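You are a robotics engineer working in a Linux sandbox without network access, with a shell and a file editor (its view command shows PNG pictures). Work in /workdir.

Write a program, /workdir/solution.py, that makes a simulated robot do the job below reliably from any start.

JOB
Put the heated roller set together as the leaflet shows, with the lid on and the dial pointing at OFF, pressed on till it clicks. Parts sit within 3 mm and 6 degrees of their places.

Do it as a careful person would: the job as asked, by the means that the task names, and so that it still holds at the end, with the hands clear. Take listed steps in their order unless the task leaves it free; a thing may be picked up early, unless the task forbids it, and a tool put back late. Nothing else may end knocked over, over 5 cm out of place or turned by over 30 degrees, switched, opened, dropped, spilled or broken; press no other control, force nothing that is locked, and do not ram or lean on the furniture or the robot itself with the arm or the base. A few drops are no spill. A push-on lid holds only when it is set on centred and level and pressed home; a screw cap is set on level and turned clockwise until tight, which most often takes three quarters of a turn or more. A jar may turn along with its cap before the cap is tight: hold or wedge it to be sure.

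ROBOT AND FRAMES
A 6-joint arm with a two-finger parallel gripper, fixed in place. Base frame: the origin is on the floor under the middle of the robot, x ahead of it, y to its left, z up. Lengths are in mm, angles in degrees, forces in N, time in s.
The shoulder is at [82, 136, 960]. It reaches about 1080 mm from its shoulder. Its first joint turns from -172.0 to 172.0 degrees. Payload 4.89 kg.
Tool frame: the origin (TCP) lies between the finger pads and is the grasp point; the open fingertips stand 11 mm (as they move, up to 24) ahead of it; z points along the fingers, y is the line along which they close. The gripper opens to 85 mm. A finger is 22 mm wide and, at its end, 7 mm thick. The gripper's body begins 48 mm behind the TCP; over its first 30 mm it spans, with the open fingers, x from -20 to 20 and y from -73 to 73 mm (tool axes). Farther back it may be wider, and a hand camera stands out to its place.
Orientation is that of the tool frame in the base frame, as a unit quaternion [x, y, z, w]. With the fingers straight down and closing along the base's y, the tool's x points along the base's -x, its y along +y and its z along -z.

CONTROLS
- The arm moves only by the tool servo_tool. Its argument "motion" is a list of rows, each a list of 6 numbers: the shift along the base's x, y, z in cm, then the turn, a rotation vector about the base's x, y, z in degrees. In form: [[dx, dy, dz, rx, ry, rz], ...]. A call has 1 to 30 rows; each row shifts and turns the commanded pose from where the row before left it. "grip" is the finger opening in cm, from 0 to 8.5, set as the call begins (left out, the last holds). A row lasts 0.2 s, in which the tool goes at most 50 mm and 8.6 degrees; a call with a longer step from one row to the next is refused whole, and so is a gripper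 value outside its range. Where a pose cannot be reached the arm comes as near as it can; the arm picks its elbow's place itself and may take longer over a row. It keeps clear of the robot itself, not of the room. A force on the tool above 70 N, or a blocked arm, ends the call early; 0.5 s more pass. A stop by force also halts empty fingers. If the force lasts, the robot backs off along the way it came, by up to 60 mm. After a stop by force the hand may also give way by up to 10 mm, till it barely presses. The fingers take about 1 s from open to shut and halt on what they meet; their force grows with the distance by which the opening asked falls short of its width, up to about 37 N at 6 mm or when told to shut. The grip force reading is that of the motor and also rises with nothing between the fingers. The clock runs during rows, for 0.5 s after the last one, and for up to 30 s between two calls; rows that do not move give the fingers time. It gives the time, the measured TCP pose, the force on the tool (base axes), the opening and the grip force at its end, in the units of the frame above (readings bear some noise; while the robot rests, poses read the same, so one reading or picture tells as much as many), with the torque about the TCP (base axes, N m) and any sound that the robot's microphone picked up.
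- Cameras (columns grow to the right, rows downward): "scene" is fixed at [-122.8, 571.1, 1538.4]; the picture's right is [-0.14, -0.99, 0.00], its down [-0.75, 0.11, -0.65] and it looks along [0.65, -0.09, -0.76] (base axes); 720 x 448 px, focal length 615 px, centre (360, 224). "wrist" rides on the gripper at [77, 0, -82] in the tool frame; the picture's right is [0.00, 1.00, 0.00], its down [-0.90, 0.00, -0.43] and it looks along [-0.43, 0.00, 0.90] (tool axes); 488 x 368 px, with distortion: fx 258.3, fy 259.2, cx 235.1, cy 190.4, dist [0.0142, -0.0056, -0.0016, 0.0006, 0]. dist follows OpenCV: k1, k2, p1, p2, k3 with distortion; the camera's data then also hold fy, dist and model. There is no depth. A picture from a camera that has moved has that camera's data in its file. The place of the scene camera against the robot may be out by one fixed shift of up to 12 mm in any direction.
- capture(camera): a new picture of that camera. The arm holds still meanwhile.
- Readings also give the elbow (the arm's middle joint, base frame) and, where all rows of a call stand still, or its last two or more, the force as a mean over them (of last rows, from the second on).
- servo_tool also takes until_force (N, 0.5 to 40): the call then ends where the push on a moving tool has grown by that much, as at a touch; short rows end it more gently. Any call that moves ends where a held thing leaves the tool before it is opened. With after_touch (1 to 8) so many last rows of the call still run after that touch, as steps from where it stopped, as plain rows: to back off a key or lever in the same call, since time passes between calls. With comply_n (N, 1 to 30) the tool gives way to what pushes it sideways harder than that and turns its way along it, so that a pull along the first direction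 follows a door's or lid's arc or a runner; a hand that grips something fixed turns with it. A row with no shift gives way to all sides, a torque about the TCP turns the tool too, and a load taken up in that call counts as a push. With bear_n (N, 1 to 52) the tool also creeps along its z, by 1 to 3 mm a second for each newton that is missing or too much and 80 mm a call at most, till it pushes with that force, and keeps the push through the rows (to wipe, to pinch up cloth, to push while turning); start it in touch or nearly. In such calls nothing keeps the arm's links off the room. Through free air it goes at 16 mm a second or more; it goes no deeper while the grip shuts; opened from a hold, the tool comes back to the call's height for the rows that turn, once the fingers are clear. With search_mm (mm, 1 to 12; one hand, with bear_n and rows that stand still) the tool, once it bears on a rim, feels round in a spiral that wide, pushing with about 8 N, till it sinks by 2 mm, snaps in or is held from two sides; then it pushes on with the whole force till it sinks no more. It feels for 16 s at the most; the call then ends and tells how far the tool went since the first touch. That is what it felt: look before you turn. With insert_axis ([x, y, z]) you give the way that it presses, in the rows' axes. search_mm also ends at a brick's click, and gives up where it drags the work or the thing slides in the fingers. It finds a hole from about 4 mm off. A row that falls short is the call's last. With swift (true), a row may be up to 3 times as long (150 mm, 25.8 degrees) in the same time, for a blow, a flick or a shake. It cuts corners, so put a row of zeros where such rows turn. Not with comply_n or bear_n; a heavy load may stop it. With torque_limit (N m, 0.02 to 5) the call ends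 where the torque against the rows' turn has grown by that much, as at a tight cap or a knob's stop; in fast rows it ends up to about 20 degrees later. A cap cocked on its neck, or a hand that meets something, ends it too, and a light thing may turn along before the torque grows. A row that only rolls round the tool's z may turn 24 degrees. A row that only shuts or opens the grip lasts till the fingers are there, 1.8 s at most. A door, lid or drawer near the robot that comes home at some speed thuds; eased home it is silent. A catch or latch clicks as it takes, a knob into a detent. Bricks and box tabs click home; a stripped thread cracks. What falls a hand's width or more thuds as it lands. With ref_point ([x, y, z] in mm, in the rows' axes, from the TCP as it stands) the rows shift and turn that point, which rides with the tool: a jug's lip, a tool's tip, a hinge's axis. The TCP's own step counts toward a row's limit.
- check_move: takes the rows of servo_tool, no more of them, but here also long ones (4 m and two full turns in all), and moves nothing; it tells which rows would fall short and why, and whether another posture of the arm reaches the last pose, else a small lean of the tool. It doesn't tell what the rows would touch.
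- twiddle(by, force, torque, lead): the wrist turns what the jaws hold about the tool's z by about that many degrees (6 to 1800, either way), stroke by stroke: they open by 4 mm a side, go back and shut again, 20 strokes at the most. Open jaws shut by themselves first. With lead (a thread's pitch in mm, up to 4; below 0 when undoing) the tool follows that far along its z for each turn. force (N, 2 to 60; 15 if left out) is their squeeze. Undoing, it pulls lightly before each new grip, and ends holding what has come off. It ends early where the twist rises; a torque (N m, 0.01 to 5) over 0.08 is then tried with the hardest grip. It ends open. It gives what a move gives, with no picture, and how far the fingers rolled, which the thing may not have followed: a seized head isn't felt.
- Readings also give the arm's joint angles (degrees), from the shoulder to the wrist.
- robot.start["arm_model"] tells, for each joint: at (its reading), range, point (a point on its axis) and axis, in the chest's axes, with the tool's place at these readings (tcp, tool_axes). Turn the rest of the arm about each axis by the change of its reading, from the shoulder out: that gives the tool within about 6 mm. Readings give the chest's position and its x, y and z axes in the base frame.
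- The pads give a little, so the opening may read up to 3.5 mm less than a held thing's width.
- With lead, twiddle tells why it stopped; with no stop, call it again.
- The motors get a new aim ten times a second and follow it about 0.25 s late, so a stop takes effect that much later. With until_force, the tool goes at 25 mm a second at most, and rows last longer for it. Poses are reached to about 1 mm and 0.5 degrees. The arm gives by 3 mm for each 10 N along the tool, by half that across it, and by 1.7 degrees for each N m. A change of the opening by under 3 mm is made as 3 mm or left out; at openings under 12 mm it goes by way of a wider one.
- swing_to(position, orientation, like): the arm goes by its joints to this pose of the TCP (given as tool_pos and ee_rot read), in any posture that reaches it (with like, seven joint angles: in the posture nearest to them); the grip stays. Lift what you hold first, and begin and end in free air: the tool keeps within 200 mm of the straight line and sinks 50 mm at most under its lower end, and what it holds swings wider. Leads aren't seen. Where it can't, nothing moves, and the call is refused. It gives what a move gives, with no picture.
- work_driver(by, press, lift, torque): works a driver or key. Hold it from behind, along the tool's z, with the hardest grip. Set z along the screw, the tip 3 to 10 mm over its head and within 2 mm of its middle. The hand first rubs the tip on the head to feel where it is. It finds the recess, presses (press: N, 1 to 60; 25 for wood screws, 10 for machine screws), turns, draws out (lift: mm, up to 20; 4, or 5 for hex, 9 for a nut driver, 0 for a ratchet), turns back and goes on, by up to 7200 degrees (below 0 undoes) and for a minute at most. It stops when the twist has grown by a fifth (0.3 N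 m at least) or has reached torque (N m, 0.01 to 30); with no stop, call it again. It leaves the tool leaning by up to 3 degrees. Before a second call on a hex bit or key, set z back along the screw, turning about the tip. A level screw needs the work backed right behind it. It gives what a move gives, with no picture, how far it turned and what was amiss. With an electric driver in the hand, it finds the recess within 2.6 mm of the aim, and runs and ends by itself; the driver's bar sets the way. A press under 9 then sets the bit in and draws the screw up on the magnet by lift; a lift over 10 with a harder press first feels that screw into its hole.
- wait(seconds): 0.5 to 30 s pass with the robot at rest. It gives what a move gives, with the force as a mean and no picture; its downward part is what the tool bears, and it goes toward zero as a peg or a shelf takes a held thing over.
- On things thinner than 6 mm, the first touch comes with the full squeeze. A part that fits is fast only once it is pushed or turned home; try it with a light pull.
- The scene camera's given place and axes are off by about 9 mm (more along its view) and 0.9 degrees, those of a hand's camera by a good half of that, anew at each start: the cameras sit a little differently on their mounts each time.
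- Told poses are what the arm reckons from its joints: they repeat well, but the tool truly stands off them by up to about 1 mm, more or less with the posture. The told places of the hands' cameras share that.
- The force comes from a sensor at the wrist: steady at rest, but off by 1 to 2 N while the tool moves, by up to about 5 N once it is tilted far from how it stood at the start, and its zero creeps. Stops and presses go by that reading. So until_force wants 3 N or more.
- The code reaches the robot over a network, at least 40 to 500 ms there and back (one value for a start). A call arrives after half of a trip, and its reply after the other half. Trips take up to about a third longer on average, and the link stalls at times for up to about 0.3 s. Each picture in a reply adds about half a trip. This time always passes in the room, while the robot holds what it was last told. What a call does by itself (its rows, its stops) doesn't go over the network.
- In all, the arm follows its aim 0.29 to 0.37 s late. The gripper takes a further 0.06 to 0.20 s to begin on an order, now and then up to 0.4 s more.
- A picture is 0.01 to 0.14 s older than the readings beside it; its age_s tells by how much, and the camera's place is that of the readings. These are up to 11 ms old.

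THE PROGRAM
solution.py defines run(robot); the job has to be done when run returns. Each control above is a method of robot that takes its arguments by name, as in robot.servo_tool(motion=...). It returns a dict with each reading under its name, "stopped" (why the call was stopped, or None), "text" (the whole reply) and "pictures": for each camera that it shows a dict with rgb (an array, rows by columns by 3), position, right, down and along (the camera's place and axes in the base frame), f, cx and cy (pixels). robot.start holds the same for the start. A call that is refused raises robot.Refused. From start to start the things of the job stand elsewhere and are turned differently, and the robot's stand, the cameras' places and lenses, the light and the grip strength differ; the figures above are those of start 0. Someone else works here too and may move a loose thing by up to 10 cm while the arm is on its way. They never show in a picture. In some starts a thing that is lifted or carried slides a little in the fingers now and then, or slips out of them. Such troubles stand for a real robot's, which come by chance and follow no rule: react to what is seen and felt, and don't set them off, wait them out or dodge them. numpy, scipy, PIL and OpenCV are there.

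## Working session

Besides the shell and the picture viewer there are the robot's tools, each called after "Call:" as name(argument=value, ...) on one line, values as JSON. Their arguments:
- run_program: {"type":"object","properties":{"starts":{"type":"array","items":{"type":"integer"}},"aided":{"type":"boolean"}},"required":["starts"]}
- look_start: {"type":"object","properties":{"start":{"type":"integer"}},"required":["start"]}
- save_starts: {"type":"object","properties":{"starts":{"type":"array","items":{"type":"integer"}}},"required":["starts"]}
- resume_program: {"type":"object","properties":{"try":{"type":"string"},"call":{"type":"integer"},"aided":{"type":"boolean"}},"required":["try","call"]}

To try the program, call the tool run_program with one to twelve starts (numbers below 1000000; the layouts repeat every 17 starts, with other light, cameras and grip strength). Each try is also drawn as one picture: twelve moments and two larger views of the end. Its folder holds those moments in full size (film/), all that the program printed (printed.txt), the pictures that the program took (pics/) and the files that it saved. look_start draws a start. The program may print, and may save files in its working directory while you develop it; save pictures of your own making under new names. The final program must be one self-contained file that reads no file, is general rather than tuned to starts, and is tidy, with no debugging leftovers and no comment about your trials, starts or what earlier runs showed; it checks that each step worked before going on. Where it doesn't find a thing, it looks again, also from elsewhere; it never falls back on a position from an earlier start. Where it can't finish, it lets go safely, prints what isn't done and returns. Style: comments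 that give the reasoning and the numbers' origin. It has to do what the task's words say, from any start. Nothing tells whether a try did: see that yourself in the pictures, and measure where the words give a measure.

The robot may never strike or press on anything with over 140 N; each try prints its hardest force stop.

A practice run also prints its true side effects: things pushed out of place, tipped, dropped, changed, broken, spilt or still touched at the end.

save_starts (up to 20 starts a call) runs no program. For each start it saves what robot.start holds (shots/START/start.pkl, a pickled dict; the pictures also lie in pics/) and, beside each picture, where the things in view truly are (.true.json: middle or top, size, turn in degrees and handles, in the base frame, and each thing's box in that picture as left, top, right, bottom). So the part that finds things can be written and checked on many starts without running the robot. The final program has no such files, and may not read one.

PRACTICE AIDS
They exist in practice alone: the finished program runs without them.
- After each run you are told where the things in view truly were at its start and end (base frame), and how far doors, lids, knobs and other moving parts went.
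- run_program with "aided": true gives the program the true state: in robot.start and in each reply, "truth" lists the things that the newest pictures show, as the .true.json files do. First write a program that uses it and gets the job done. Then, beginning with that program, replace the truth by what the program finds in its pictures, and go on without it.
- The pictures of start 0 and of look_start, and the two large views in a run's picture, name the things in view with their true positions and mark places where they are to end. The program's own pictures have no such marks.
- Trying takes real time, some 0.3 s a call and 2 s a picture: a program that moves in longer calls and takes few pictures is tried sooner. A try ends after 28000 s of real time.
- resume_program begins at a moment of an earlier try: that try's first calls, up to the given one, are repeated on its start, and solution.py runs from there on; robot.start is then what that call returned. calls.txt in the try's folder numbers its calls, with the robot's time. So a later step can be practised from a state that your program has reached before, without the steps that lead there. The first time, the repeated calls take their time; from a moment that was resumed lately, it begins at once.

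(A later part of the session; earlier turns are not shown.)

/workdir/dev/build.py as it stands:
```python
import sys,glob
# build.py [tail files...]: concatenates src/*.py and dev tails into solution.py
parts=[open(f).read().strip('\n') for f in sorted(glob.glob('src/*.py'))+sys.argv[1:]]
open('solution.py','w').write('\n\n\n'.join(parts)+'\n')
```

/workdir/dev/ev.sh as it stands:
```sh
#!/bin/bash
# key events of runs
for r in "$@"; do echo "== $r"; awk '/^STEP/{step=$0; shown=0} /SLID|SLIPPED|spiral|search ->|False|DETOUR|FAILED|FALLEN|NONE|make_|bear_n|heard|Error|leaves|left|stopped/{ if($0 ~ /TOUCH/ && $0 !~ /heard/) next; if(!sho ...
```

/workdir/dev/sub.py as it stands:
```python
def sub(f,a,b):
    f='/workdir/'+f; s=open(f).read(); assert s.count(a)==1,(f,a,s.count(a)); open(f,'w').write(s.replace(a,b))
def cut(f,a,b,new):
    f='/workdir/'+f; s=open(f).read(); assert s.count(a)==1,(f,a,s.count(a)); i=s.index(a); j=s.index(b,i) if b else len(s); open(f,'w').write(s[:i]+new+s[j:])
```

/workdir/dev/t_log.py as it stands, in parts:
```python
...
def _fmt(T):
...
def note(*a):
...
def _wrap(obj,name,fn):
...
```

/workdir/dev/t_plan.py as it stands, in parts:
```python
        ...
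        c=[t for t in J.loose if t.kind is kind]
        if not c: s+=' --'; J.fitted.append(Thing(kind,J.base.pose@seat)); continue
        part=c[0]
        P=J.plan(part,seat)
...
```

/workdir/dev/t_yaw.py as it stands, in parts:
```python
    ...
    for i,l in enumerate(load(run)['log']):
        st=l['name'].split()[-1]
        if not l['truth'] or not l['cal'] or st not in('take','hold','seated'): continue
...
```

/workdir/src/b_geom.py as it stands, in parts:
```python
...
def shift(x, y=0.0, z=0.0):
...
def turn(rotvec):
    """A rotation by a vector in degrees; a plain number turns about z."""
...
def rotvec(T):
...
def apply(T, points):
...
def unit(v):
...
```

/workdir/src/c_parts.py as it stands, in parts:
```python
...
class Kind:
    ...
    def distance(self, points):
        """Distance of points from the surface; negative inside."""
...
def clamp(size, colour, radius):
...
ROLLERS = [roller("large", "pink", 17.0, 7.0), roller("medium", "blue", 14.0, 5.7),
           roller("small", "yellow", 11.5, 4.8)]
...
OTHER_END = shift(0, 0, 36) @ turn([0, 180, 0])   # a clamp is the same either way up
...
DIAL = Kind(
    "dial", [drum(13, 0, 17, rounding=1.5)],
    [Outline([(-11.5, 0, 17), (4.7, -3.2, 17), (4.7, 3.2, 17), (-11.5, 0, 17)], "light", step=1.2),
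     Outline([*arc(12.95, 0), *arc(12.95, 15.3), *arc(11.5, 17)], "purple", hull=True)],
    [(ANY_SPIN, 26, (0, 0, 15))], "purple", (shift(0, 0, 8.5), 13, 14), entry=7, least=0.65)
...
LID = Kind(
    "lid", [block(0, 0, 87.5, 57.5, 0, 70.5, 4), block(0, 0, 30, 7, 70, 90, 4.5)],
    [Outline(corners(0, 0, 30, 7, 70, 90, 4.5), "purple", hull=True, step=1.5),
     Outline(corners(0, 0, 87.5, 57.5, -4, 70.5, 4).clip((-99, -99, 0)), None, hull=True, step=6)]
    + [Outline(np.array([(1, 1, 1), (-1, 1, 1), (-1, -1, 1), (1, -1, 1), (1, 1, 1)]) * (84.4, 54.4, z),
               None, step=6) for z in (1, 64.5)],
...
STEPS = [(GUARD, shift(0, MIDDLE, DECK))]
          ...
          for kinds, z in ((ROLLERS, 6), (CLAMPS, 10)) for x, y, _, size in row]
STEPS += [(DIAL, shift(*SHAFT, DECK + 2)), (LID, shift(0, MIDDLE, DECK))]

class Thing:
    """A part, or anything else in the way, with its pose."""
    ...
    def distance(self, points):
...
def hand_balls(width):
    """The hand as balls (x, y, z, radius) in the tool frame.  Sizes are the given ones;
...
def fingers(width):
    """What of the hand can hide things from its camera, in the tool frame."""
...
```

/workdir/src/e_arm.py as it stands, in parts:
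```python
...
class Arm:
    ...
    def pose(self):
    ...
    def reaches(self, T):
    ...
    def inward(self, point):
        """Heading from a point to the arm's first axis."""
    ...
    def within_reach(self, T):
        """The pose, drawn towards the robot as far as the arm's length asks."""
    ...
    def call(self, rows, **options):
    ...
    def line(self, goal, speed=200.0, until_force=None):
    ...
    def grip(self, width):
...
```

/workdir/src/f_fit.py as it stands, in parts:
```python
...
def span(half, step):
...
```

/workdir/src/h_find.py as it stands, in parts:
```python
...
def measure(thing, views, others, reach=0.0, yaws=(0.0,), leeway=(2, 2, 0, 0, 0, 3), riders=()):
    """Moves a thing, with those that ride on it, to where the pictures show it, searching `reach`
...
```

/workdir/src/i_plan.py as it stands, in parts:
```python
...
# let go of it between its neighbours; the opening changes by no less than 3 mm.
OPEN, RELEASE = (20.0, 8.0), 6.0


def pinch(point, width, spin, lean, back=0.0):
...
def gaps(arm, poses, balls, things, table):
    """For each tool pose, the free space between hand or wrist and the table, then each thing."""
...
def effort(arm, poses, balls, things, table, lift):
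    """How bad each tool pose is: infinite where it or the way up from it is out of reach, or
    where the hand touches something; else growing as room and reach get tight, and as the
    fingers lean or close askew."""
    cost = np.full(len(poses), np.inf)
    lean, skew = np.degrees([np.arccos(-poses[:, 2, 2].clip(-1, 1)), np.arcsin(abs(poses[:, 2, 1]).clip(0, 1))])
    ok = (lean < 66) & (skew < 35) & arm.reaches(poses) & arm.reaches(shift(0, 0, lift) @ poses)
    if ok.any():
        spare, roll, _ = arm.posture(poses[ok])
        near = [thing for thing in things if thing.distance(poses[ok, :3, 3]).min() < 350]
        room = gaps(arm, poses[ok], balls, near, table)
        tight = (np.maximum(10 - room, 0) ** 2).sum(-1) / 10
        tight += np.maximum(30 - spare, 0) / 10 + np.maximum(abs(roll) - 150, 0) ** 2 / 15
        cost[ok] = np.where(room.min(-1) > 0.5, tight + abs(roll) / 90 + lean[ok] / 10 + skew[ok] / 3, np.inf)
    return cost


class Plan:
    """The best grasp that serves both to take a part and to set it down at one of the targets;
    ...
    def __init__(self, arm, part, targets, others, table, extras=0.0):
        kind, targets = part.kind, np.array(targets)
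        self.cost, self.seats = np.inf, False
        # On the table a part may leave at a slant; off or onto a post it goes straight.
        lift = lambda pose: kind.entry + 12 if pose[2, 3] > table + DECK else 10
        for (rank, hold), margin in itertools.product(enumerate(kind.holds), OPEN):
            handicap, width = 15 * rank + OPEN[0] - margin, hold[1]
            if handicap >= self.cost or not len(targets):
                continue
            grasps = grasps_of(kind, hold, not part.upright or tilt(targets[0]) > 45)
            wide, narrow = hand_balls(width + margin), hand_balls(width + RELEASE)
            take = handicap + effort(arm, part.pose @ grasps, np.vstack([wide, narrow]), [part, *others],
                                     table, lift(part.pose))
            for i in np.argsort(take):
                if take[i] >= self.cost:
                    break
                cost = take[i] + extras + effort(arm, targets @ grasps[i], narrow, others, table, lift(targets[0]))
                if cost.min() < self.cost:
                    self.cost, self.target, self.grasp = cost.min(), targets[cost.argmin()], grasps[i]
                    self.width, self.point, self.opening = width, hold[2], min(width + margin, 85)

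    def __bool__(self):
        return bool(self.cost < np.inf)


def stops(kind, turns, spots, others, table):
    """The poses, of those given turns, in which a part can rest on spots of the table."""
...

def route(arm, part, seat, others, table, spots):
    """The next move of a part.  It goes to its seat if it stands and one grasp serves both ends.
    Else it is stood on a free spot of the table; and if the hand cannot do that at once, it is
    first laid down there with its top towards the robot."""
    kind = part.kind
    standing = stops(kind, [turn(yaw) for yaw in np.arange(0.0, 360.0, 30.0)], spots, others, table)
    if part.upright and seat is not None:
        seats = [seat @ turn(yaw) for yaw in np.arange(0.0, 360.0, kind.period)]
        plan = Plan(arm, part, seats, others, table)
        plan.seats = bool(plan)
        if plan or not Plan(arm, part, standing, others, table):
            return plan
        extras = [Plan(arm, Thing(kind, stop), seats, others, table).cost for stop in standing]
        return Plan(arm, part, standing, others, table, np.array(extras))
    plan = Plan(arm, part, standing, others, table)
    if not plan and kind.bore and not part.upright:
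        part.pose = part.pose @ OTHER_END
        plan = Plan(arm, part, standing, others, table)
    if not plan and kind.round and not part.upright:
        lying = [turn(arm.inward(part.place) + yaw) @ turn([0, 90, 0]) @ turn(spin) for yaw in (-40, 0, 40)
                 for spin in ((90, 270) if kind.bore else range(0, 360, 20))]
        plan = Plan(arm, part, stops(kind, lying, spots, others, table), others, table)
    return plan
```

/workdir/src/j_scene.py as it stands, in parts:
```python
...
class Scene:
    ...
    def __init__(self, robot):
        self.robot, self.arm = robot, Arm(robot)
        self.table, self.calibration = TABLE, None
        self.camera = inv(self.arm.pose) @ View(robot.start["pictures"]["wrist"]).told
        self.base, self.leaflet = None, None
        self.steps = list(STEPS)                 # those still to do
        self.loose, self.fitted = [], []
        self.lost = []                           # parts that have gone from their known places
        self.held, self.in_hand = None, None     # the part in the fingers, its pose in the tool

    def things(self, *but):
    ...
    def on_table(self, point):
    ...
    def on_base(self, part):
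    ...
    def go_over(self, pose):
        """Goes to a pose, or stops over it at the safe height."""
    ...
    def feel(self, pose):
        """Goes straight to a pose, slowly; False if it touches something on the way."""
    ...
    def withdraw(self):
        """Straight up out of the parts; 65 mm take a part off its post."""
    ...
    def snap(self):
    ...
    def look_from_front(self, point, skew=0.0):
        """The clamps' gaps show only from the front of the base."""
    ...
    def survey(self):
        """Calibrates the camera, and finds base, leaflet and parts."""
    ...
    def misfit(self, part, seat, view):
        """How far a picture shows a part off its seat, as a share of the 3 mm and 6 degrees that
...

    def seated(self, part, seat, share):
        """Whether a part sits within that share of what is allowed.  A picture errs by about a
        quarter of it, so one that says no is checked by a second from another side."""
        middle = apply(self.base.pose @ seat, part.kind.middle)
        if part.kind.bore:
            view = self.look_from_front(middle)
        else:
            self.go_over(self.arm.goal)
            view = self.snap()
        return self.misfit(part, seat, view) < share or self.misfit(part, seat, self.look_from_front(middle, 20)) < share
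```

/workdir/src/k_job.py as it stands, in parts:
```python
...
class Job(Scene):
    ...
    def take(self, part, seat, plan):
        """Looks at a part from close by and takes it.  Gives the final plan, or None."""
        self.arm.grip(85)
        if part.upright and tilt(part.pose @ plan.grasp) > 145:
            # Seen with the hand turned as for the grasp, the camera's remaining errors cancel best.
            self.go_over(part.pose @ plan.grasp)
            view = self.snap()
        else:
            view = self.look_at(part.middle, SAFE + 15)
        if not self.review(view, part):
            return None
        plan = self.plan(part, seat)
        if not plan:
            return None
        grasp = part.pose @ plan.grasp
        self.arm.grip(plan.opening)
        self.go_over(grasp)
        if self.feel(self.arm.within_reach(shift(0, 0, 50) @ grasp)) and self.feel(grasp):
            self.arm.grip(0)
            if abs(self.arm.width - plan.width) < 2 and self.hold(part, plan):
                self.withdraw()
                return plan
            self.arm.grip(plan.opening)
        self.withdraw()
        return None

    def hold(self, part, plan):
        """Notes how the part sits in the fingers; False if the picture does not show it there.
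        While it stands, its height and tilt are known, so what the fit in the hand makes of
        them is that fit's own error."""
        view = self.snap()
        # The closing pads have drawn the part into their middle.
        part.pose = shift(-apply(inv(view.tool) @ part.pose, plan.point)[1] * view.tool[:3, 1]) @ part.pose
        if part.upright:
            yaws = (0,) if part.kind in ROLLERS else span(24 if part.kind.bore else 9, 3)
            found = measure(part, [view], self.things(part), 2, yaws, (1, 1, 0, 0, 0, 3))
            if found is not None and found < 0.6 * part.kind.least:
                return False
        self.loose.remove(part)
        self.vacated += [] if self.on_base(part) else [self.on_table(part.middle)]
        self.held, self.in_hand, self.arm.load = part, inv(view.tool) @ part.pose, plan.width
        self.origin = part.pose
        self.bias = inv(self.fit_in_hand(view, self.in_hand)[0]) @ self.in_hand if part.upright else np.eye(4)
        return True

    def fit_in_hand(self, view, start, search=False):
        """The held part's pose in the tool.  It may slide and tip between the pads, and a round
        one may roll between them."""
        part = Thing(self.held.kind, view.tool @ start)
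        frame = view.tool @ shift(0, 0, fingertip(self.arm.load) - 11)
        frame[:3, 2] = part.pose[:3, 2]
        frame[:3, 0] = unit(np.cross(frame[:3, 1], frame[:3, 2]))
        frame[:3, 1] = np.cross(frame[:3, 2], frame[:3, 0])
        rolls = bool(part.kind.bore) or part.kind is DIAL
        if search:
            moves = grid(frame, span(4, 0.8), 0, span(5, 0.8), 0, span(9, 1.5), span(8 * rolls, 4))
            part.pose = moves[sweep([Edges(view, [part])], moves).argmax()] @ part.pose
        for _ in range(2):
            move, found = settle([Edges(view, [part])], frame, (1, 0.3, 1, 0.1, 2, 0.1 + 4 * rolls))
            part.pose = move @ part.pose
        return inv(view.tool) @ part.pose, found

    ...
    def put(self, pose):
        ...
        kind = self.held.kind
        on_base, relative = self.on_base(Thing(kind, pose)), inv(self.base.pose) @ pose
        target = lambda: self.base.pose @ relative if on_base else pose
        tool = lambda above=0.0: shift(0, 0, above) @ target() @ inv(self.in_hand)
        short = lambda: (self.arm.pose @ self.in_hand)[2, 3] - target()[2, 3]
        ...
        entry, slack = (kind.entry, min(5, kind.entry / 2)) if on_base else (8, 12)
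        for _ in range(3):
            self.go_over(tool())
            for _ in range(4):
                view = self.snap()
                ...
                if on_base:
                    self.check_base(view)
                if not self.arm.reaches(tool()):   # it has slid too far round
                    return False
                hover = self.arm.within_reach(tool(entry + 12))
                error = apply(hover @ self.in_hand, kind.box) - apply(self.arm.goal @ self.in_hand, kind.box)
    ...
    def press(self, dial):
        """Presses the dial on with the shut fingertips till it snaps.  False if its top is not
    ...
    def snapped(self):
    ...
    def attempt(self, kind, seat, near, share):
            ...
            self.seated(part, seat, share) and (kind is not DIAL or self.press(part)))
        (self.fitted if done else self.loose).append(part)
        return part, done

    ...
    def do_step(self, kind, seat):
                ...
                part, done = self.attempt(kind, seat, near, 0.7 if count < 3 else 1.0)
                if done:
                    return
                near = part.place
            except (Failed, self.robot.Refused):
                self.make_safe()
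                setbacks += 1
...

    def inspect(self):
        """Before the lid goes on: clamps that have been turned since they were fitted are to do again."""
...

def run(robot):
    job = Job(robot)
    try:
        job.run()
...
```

```bash
cd /workdir; python - <<'E'
exec(open('/workdir/dev/sub.py').read())
sub('src/i_plan.py','''        tight = (np.maximum(10 - room, 0) ** 2).sum(-1) / 10
''','''        # Hand and parts are known to about 2 mm together, and a touch is enough to turn a clamp.
        tight = (np.maximum(10 - room, 0) ** 2 / 10 + 8 * np.maximum(4.5 - room, 0)).sum(-1)
''')
sub('src/i_plan.py','''            wide, narrow = hand_balls(width + margin), hand_balls(width + RELEASE)
            take = handicap + effort(arm, part.pose @ grasps, np.vstack([wide, narrow]), [part, *others],
                                     table, lift(part.pose))
''','''            wide, narrow = hand_balls(width + margin), hand_balls(width + RELEASE)
            take = handicap + effort(arm, part.pose @ grasps, np.vstack([wide, narrow]), others, table, lift(part.pose))
            take[gaps(arm, part.pose @ grasps, np.vstack([wide, narrow]), [part], table)[:, 1] < 2.5] = np.inf
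''')
cut('src/i_plan.py','def route',None,'''def route(arm, part, seat, others, table, spots):
    """The next move of a part.  It goes to its seat if it stands and one good grasp serves both
    ends.  Else it is stood on a free spot of the table; and if the hand cannot do that at once,
    it is first laid down there with its top towards the robot."""
    kind = part.kind
    standing = stops(kind, [turn(yaw) for yaw in np.arange(0.0, 360.0, 30.0)], spots, others, table)
    if part.upright and seat is not None:
        seats = [seat @ turn(yaw) for yaw in np.arange(0.0, 360.0, kind.period)]
        plan = Plan(arm, part, seats, others, table)
        plan.seats = True
        if plan.cost < DETOUR + 15 or not Plan(arm, part, standing, others, table):
            return plan
        extras = [DETOUR + Plan(arm, Thing(kind, stop), seats, others, table).cost for stop in standing]
        return min(plan, Plan(arm, part, standing, others, table, np.array(extras)), key=lambda plan: plan.cost)
    plan = Plan(arm, part, standing, others, table)
    if not plan and kind.bore and not part.upright:
        part.pose = part.pose @ OTHER_END
        plan = Plan(arm, part, standing, others, table)
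    if not plan and kind.round and not part.upright:
        lying = [turn(arm.inward(part.place) + yaw) @ turn([0, 90, 0]) @ turn(spin) for yaw in (-40, 0, 40)
                 for spin in ((90, 270) if kind.bore else range(0, 360, 20))]
        plan = Plan(arm, part, stops(kind, lying, spots, others, table), others, table)
    return plan
''')
sub('src/i_plan.py','''OPEN, RELEASE = (20.0, 8.0), 6.0
''','''OPEN, RELEASE = (20.0, 8.0), 6.0
DETOUR = 12.0   # the cost of setting a part down on the way; a grasp with ample room costs about 1
''')

# fitted parts remember their seats
sub('src/j_scene.py','''        self.loose, self.fitted = [], []
''','''        self.loose, self.fitted = [], {}         # the fitted parts each with their seat
''')
cut('src/j_scene.py','    def seated(',None,'''    def seated(self, part, seat, share):
        """Whether a part sits within that share of what is allowed.  A picture errs by about a
        quarter of it, now and then by more, so in doubt the middle one of three counts."""
        middle = apply(self.base.pose @ seat, part.kind.middle)
        if part.kind.bore:
            view = self.look_from_front(middle)
        else:
            self.go_over(self.arm.goal)
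            view = self.snap()
        misfits = [self.misfit(part, seat, view)]
        if misfits[0] > share - 0.25:
            misfits += [self.misfit(part, seat, self.look_from_front(middle, skew)) for skew in (-20, 20)]
        return np.median(misfits) < share
''')
cut('src/k_job.py','        grasp = part.pose @ plan.grasp\n        self.arm.grip(plan.opening)','    def fit_in_hand','''        grasp = part.pose @ plan.grasp
        self.arm.grip(plan.opening)
        self.go_over(grasp)
        if self.feel(self.arm.within_reach(shift(0, 0, 50) @ grasp)):
            # Between the fingers the part's turn shows better; if the grip is askew, it is made anew.
            for allowed in (4, np.inf):
                view = self.feel(part.pose @ plan.grasp) and self.close_on(part, plan)
                if view and norm(rotvec(inv(view.tool) @ part.pose @ plan.grasp)) < allowed:
                    self.hold(part, plan, view)
                    self.withdraw()
                    return plan
                self.arm.grip(plan.opening)
                if not view:
                    break
        self.withdraw()
        return None

    def close_on(self, part, plan):
        """Shuts the fingers and measures the part between them.  Gives the picture, or None if
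        the opening or the picture says that it is not there."""
        self.arm.grip(0)
        if abs(self.arm.width - plan.width) > 2:
            return None
        view = self.snap()
        # The closing pads have drawn the part into their middle.
        part.pose = shift(-apply(inv(view.tool) @ part.pose, plan.point)[1] * view.tool[:3, 1]) @ part.pose
        if part.upright:
            spins = part.kind not in ROLLERS
            found = measure(part, [view], self.things(part), 2, span((24 if part.kind.bore else 9) * spins, 3),
                            (1, 1, 0, 0, 0, 3 * spins))
            if found is not None and found < 0.6 * part.kind.least:
                return None
        return view

    def hold(self, part, plan, view):
        """Notes how the part sits in the fingers.  While it stands, its height and tilt are known,
        so what the fit in the hand makes of them is that fit's own error."""
        self.loose.remove(part)
        self.vacated += [] if self.on_base(part) else [self.on_table(part.middle)]
        self.held, self.in_hand, self.arm.load = part, inv(view.tool) @ part.pose, plan.width
        self.origin = part.pose
        self.bias = inv(self.fit_in_hand(view, self.in_hand)[0]) @ self.in_hand if part.upright else np.eye(4)

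''')
sub('src/k_job.py','''        for _ in range(3):
            self.go_over(tool())
''','''        cost = lambda: effort(self.arm, tool()[None], hand_balls(self.arm.load + RELEASE), self.things(), self.table, 0)[0]
        planned = cost()
        for _ in range(3):
            self.go_over(tool())
''')
sub('src/k_job.py','''                if not self.arm.reaches(tool()):   # it has slid too far round
                    return False
''','''                if on_base and cost() > planned + 20:   # it has slid so that the hand lacks room or reach
                    return False
''')
sub('src/k_job.py','''        (self.fitted if done else self.loose).append(part)
''','''        if done:
            self.fitted[part] = seat
        else:
            self.loose.append(part)
''')
cut('src/k_job.py','    def inspect(','\n\ndef run(robot)','''    def inspect(self, share):
        """Fits those clamps anew that a finger has turned in passing."""
        for part, seat in list(self.fitted.items()):
            if part.kind.bore and not self.seated(part, seat, share):
                del self.fitted[part]
                self.loose.append(part)
                self.steps.insert(0, (part.kind, seat))
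                self.do_step(part.kind, seat)
                self.steps.pop(0)

    def run(self):
        self.survey()
        for number, (kind, seat) in enumerate(STEPS):
            # The back clamps stand closest, so they are checked once their row is full; all clamps
            # are checked before the lid covers them.
            if number == BACK_ROW_DONE or kind is LID:
                self.inspect(1.0 if kind is LID else 0.75)
            self.do_step(kind, seat)
            if kind is DIAL and not self.snapped():
                self.press(list(self.fitted)[-1])
                if not self.snapped():
                    print("Not confirmed: the dial was pressed hard twice, but no click was heard.")
            self.steps.pop(0)
        self.withdraw()
''')
sub('src/c_parts.py','''STEPS += [(DIAL,''','''BACK_ROW_DONE = 7   # steps: the guard, three rollers, three clamps
STEPS += [(DIAL,''')
sub('dev/t_plan.py',"J.fitted.append(Thing(kind,J.base.pose@seat)); continue","J.fitted[Thing(kind,J.base.pose@seat)]=seat; continue")
sub('dev/t_plan.py',"J.fitted.append(Thing(kind,J.base.pose@seat))\n","J.fitted[Thing(kind,J.base.pose@seat)]=seat\n")
sub('dev/t_yaw.py',"st=l['name'].split()[-1]","st=l['name'].split()[-1].replace('close_on','hold')")
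E
timeout 560 python dev/t_plan.py
```

```text
 0(13L) d1/0 r0/0 r0/0 r0/0 p19/10 p6/10 p7/10 r0/0 r0/0 p3/0 p3/0 l6/0 d1/0 3.1s
 1(13L) d24/30 r0/0 r1/0 r0/0 p37/20 p6/10 p6/10 r0/0 r0/0 p3/0 p2/0 l6/0 d2/0 18.0s
 2(13L) d0/0 r0/0 r0/0 r0/0 p18/10 p6/10 p7/10 r0/0 r0/0 p3/0 p5/0 l5/0 d2/0 2.8s
 3(13L) d1/0 r0/0 r0/0 r0/0 p19/10 p6/10 p7/10 r0/0 r0/0 p2/0 p3/0 l5/0 d1/0 2.9s
 4(13L) d3/10 r0/0 r0/0 r0/0 p18/10 p6/10 p6/10 r0/0 r0/0 p3/0 p4/0 l6/0 d1/0 2.9s
 5(13L) d0/0 r0/0 r0/0 r0/0 p18/10 p6/10 p7/10 r0/0 r0/0 p3/0 p2/0 l7/0 d2/0 3.0s
 6(13L) d4/20 r0/0 r0/0 r0/0 p33/0 p8/10 p8/10 r0/0 r0/0 p7/0 p10/0 l7/0 d2/0 59.9s
 7(13L) d25/30 r0/0 r0/0 r0/0 p18/10 p7/10 p7/10 r0/0 r0/0 p2/0 p4/0 l5/0 d1/0 2.5s
 8(13L) d4/20 r0/0 r0/0 r0/0 p20/10 p29/30 p6/10 r0/0 r0/0 p3/0 p3/0 l7/0 d3/0 10.5s
 9(13L) d5/10 r0/0 r0/0 r0/0 p18/10 p8/10 p7/10 r0/0 r0/0 p4/0 p2/0 l6/0 d9/30 2.6s
10(13L) d0/0 r0/0 r0/0 r0/0 p17/10 p7/10 p6/10 r0/0 r0/0 p2/0 p2/0 l5/0 d2/0 2.4s
11(13L) d2/0 r0/0 r0/0 r0/0 p19/10 p43/40 p7/10 r0/0 r0/0 p3/0 p24/20 l7/0 d4/0 10.6s
12(13L) d0/0 r0/0 r0/0 r0/0 p21/10 p6/10 p7/10 r0/0 r0/0 p2/0 p4/0 l5/0 d2/0 2.6s
13(13L) d2/0 r0/0 r0/0 r0/0 p19/10 p24/30D p8/10 r0/0 r0/0 p4/0 p3/0 l7/0 d1/0 11.0s
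14(13) d1/0 r0/0 r0/0 r0/0 p18/10 p7/10 p7/10 r0/0 r0/0 p4/0 p2/0 l6/0 d3/0 2.7s
15(13) d0/0 r0/0 r0/0 r0/0 p17/10 p6/10 p6/10 r0/0 r0/0 p3/0 p3/0 l6/0 d1/0 2.7s
16(13L) d19/20 r0/0 r3/10 r0/0 p18/10 p35/10 p7/10 r3/10 r0/0 p10/20 p3/0 l7/0 d3/0 43.0s
```

```bash
cd /workdir; python - <<'E'
exec(open('/workdir/dev/sub.py').read())
cut('src/i_plan.py','            for i in np.argsort(take):','    def __bool__','''            order, batch = np.argsort(take), max(60 // len(targets), 1)
            for tried in np.split(order, range(batch, len(order), batch)):
                if take[tried[0]] >= self.cost:
                    break
                poses = (targets @ grasps[tried, None]).reshape(-1, 4, 4)
                put = effort(arm, poses, narrow, others, table, lift(targets[0])).reshape(len(tried), -1)
                cost = take[tried, None] + put + extras
                if cost.min() < self.cost:
                    i, j = np.unravel_index(cost.argmin(), cost.shape)
                    self.cost, self.grasp, self.target = cost[i, j], grasps[tried[i]], targets[j]
                    self.width, self.point, self.opening = width, hold[2], min(width + margin, 85)

''')
sub('src/i_plan.py','''            wide, narrow = hand_balls(width + margin), hand_balls(width + RELEASE)
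            take = handicap + effort(arm, part.pose @ grasps, np.vstack([wide, narrow]), others, table, lift(part.pose))
            take[gaps(arm, part.pose @ grasps, np.vstack([wide, narrow]), [part], table)[:, 1] < 2.5] = np.inf
''','''            narrow = hand_balls(width + RELEASE)
            both = np.vstack([hand_balls(width + margin), narrow])
            take = handicap + effort(arm, part.pose @ grasps, both, others, table, lift(part.pose))
            take[gaps(arm, part.pose @ grasps, both, [part], table)[:, 1] < 2.5] = np.inf
''')
sub('src/i_plan.py','''        near = [thing for thing in things if thing.distance(poses[ok, :3, 3]).min() < 350]
''','''        # Only the leaflet stands high enough to meet the wrist.
        near = [thing for thing in things if thing.kind is LEAFLET or thing.distance(poses[ok, :3, 3]).min() < 220]
''')
E
cat > dev/t_drop.py <<'E'
# development only: lets chosen parts fall on purpose, to practise the recovery
DROPS={1:(0.0,60),4:(0.0,60),7:(0.5,0),9:(0.5,0),11:(0.0,70),12:(0.0,60),0:(0.4,0)}
def _dropput(old,job,pose):
    n=len(STEPS)-len(job.steps)
    if n in DROPS:
        share,up=DROPS.pop(n)
        a=job.arm.goal; b=pose@inv(job.in_hand); T=a.copy(); T[:2,3]+=share*(b[:2,3]-a[:2,3])
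        if share: job.go_over(T)
        away=unit((b-a)[:3,3]*(1,1,0))
        job.arm.line(job.arm.within_reach(shift(0,0,max(up-65,0))@job.arm.goal@turn([0,-18 if job.held.kind.round else 0,0])),100)
        load=job.arm.load; job.arm.load=None
        job.arm.call([[*(away*0.5),0,0,0]]*4+[[0]*6],grip=(load+14)/10); job.arm.goal=job.arm.pose
        note('  DROPPED',job.held.kind.name,_fmt(job.arm.pose@job.in_hand)); job.arm.grip(0)
        raise Slipped
    return old(job,pose)
_wrap(Job,'put',_dropput)
E
sed -i 's/DETOUR|/DETOUR|DROPPED|/' dev/ev.sh; timeout 560 python dev/t_plan.py | awk '{print $1,$6,$7,$NF}' | paste -sd'|'; python dev/build.py dev/t_log.py dev/t_drop.py
```

```text
0(13L) p19/10 p6/10 2.0s|1(13L) p37/20 p6/10 11.1s|2(13L) p18/10 p6/10 2.1s|3(13L) p19/10 p6/10 2.0s|4(13L) p18/10 p6/10 1.9s|5(13L) p18/10 p6/10 2.0s|6(13L) p33/0 p8/10 28.0s|7(13L) p18/10 p7/10 1.8s|8(13L) p20/10 p29/30 7.2s|9(13L) p18/10 p8/10 1.8s|10(13L) p17/10 p7/10 1.7s|11(13L) p19/10 p43/40 7.1s|12(13L) p21/10 p6/10 1.8s|13(13L) p19/10 p24/30D 4.8s|14(13) p18/10 p7/10 1.7s|15(13) p17/10 p6/10 1.7s|16(13L) p18/10 p35/10 26.4s
```

Call:
run_program(starts=[0,5], aided=true)

```text
start 0: the program ran to its end; ended at 1784 s after 925 calls; force stops 0; side effects: none; picture: runs/019_start0/film.png
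truly, at the start (base frame, mm): heated roller base middle [547.0, 577.0, 783.0], turned 40.0 degrees; grey heat guard middle [434.0, 765.0, 754.0], turned -43.0 degrees; large heated roller middle [455.0, 409.0, 768.0], turned -180.0 degrees; large roller clamp middle [408.0, 477.0, 758.0], turned -14.0 degrees; medium heated roller middle [289.0, 722.0, 768.0], turned 50.0 degrees; medium roller clamp middle [291.0, 534.0, 758.0], turned -128.0 degrees; large heated roller middle [369.0, 535.0, 768.0], turned -39.0 degrees; large roller clamp middle [406.0, 361.0, 758.0], turned 105.0 degrees; small heated roller middle [501.0, 342.0, 768.0], turned -18.0 degrees; small roller clamp middle [408.0, 663.0, 758.0], turned -106.0 degrees; small heated roller middle [261.0, 646.0, 768.0], turned -78.0 degrees; small roller clamp middle [282.0, 471.0, 758.0], turned 36.0 degrees; clear roller lid middle [712.0, 455.0, 785.0], turned 126.0 degrees; purple heat dial middle [635.0, 285.0, 748.0], turned -99.0 degrees; folded pink t-shirt middle [785.0, 213.0, 770.0], turned -44.0 degrees; folded teal t-shirt middle [776.0, 209.0, 750.0], turned -46.0 degrees
truly, at the end (base frame, mm): heated roller base middle [547.0, 577.0, 783.0], turned 40.0 degrees; grey heat guard middle [534.0, 592.0, 792.0], turned 40.0 degrees; large heated roller middle [560.0, 648.0, 812.0], turned -165.0 degrees; large roller clamp middle [474.0, 580.0, 806.0], turned 39.0 degrees; medium heated roller middle [517.0, 613.0, 812.0], turned 147.0 degrees; medium roller clamp middle [516.0, 614.0, 806.0], turned 40.0 degrees; large heated roller middle [476.0, 579.0, 812.0], turned -43.0 degrees; large roller clamp middle [558.0, 649.0, 806.0], turned 40.0 degrees; small heated roller middle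 [517.0, 544.0, 812.0], turned -19.0 degrees; small roller clamp middle [517.0, 545.0, 806.0], turned 40.0 degrees; small heated roller middle [585.0, 600.0, 812.0], turned -97.0 degrees; small roller clamp middle [584.0, 602.0, 806.0], turned 39.0 degrees; clear roller lid middle [712.0, 455.0, 785.0], turned 126.0 degrees; purple heat dial middle [713.0, 279.0, 748.0], turned -91.0 degrees; folded pink t-shirt middle [785.0, 213.0, 770.0], turned -44.0 degrees; folded teal t-shirt middle [776.0, 209.0, 750.0], turned -46.0 degrees
Not done: the dial could not be fitted.  Still to fit: dial, lid
pics 198 calls 925 t 1784 cpu 183 {'SLID': 4, 'search ->': 10, 'False': 12, 'DETOUR': 36, 'FAILED': 1, 'FALLEN': 18}

start 5: the program ran to its end; ended at 1208 s after 571 calls; force stops 0; side effects: none; picture: runs/019_start5/film.png
truly, at the start (base frame, mm): heated roller base middle [460.0, 592.0, 783.0], turned -61.0 degrees; grey heat guard middle [382.0, 834.0, 754.0], turned -41.0 degrees; large heated roller middle [377.0, 402.0, 768.0], turned 140.0 degrees; large roller clamp middle [349.0, 722.0, 758.0], turned -105.0 degrees; medium heated roller middle [229.0, 690.0, 768.0], turned -71.0 degrees; medium roller clamp middle [498.0, 398.0, 758.0], turned 7.0 degrees; large heated roller middle [199.0, 635.0, 768.0], turned -129.0 degrees; large roller clamp middle [178.0, 538.0, 758.0], turned 91.0 degrees; small heated roller middle [496.0, 319.0, 768.0], turned -78.0 degrees; small roller clamp middle [333.0, 469.0, 758.0], turned 177.0 degrees; small heated roller middle [120.0, 653.0, 768.0], turned 177.0 degrees; small roller clamp middle [549.0, 261.0, 758.0], turned -106.0 degrees; clear roller lid middle [674.0, 474.0, 785.0],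 turned -52.0 degrees; purple heat dial middle [566.0, 377.0, 748.0], turned 114.0 degrees
truly, at the end (base frame, mm): heated roller base middle [460.0, 592.0, 783.0], turned -61.0 degrees; grey heat guard middle [477.0, 602.0, 792.0], turned -61.0 degrees; large heated roller middle [527.0, 568.0, 812.0], turned 165.0 degrees; large roller clamp middle [476.0, 663.0, 806.0], turned -61.0 degrees; medium heated roller middle [501.0, 615.0, 812.0], turned 86.0 degrees; medium roller clamp middle [503.0, 616.0, 806.0], turned 117.0 degrees; large heated roller middle [474.0, 662.0, 812.0], turned -139.0 degrees; large roller clamp middle [530.0, 570.0, 806.0], turned -60.0 degrees; small heated roller middle [433.0, 628.0, 812.0], turned -51.0 degrees; small roller clamp middle [333.0, 469.0, 758.0], turned 177.0 degrees; small roller clamp middle [549.0, 261.0, 758.0], turned -106.0 degrees; clear roller lid middle [674.0, 474.0, 785.0], turned -52.0 degrees; purple heat dial middle [566.0, 377.0, 748.0], turned 114.0 degrees; folded pink t-shirt middle [749.0, 248.0, 770.0], turned -44.0 degrees; folded teal t-shirt middle [741.0, 245.0, 750.0], turned -46.0 degrees
Not done: the small roller is not found.  Still to fit: small roller, small clamp, small clamp, dial, lid
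pics 149 calls 571 t 1207 cpu 114 {'SLID': 2, 'search ->': 7, 'False': 2, 'DETOUR': 6, 'FAILED': 1, 'FALLEN': 10}
```

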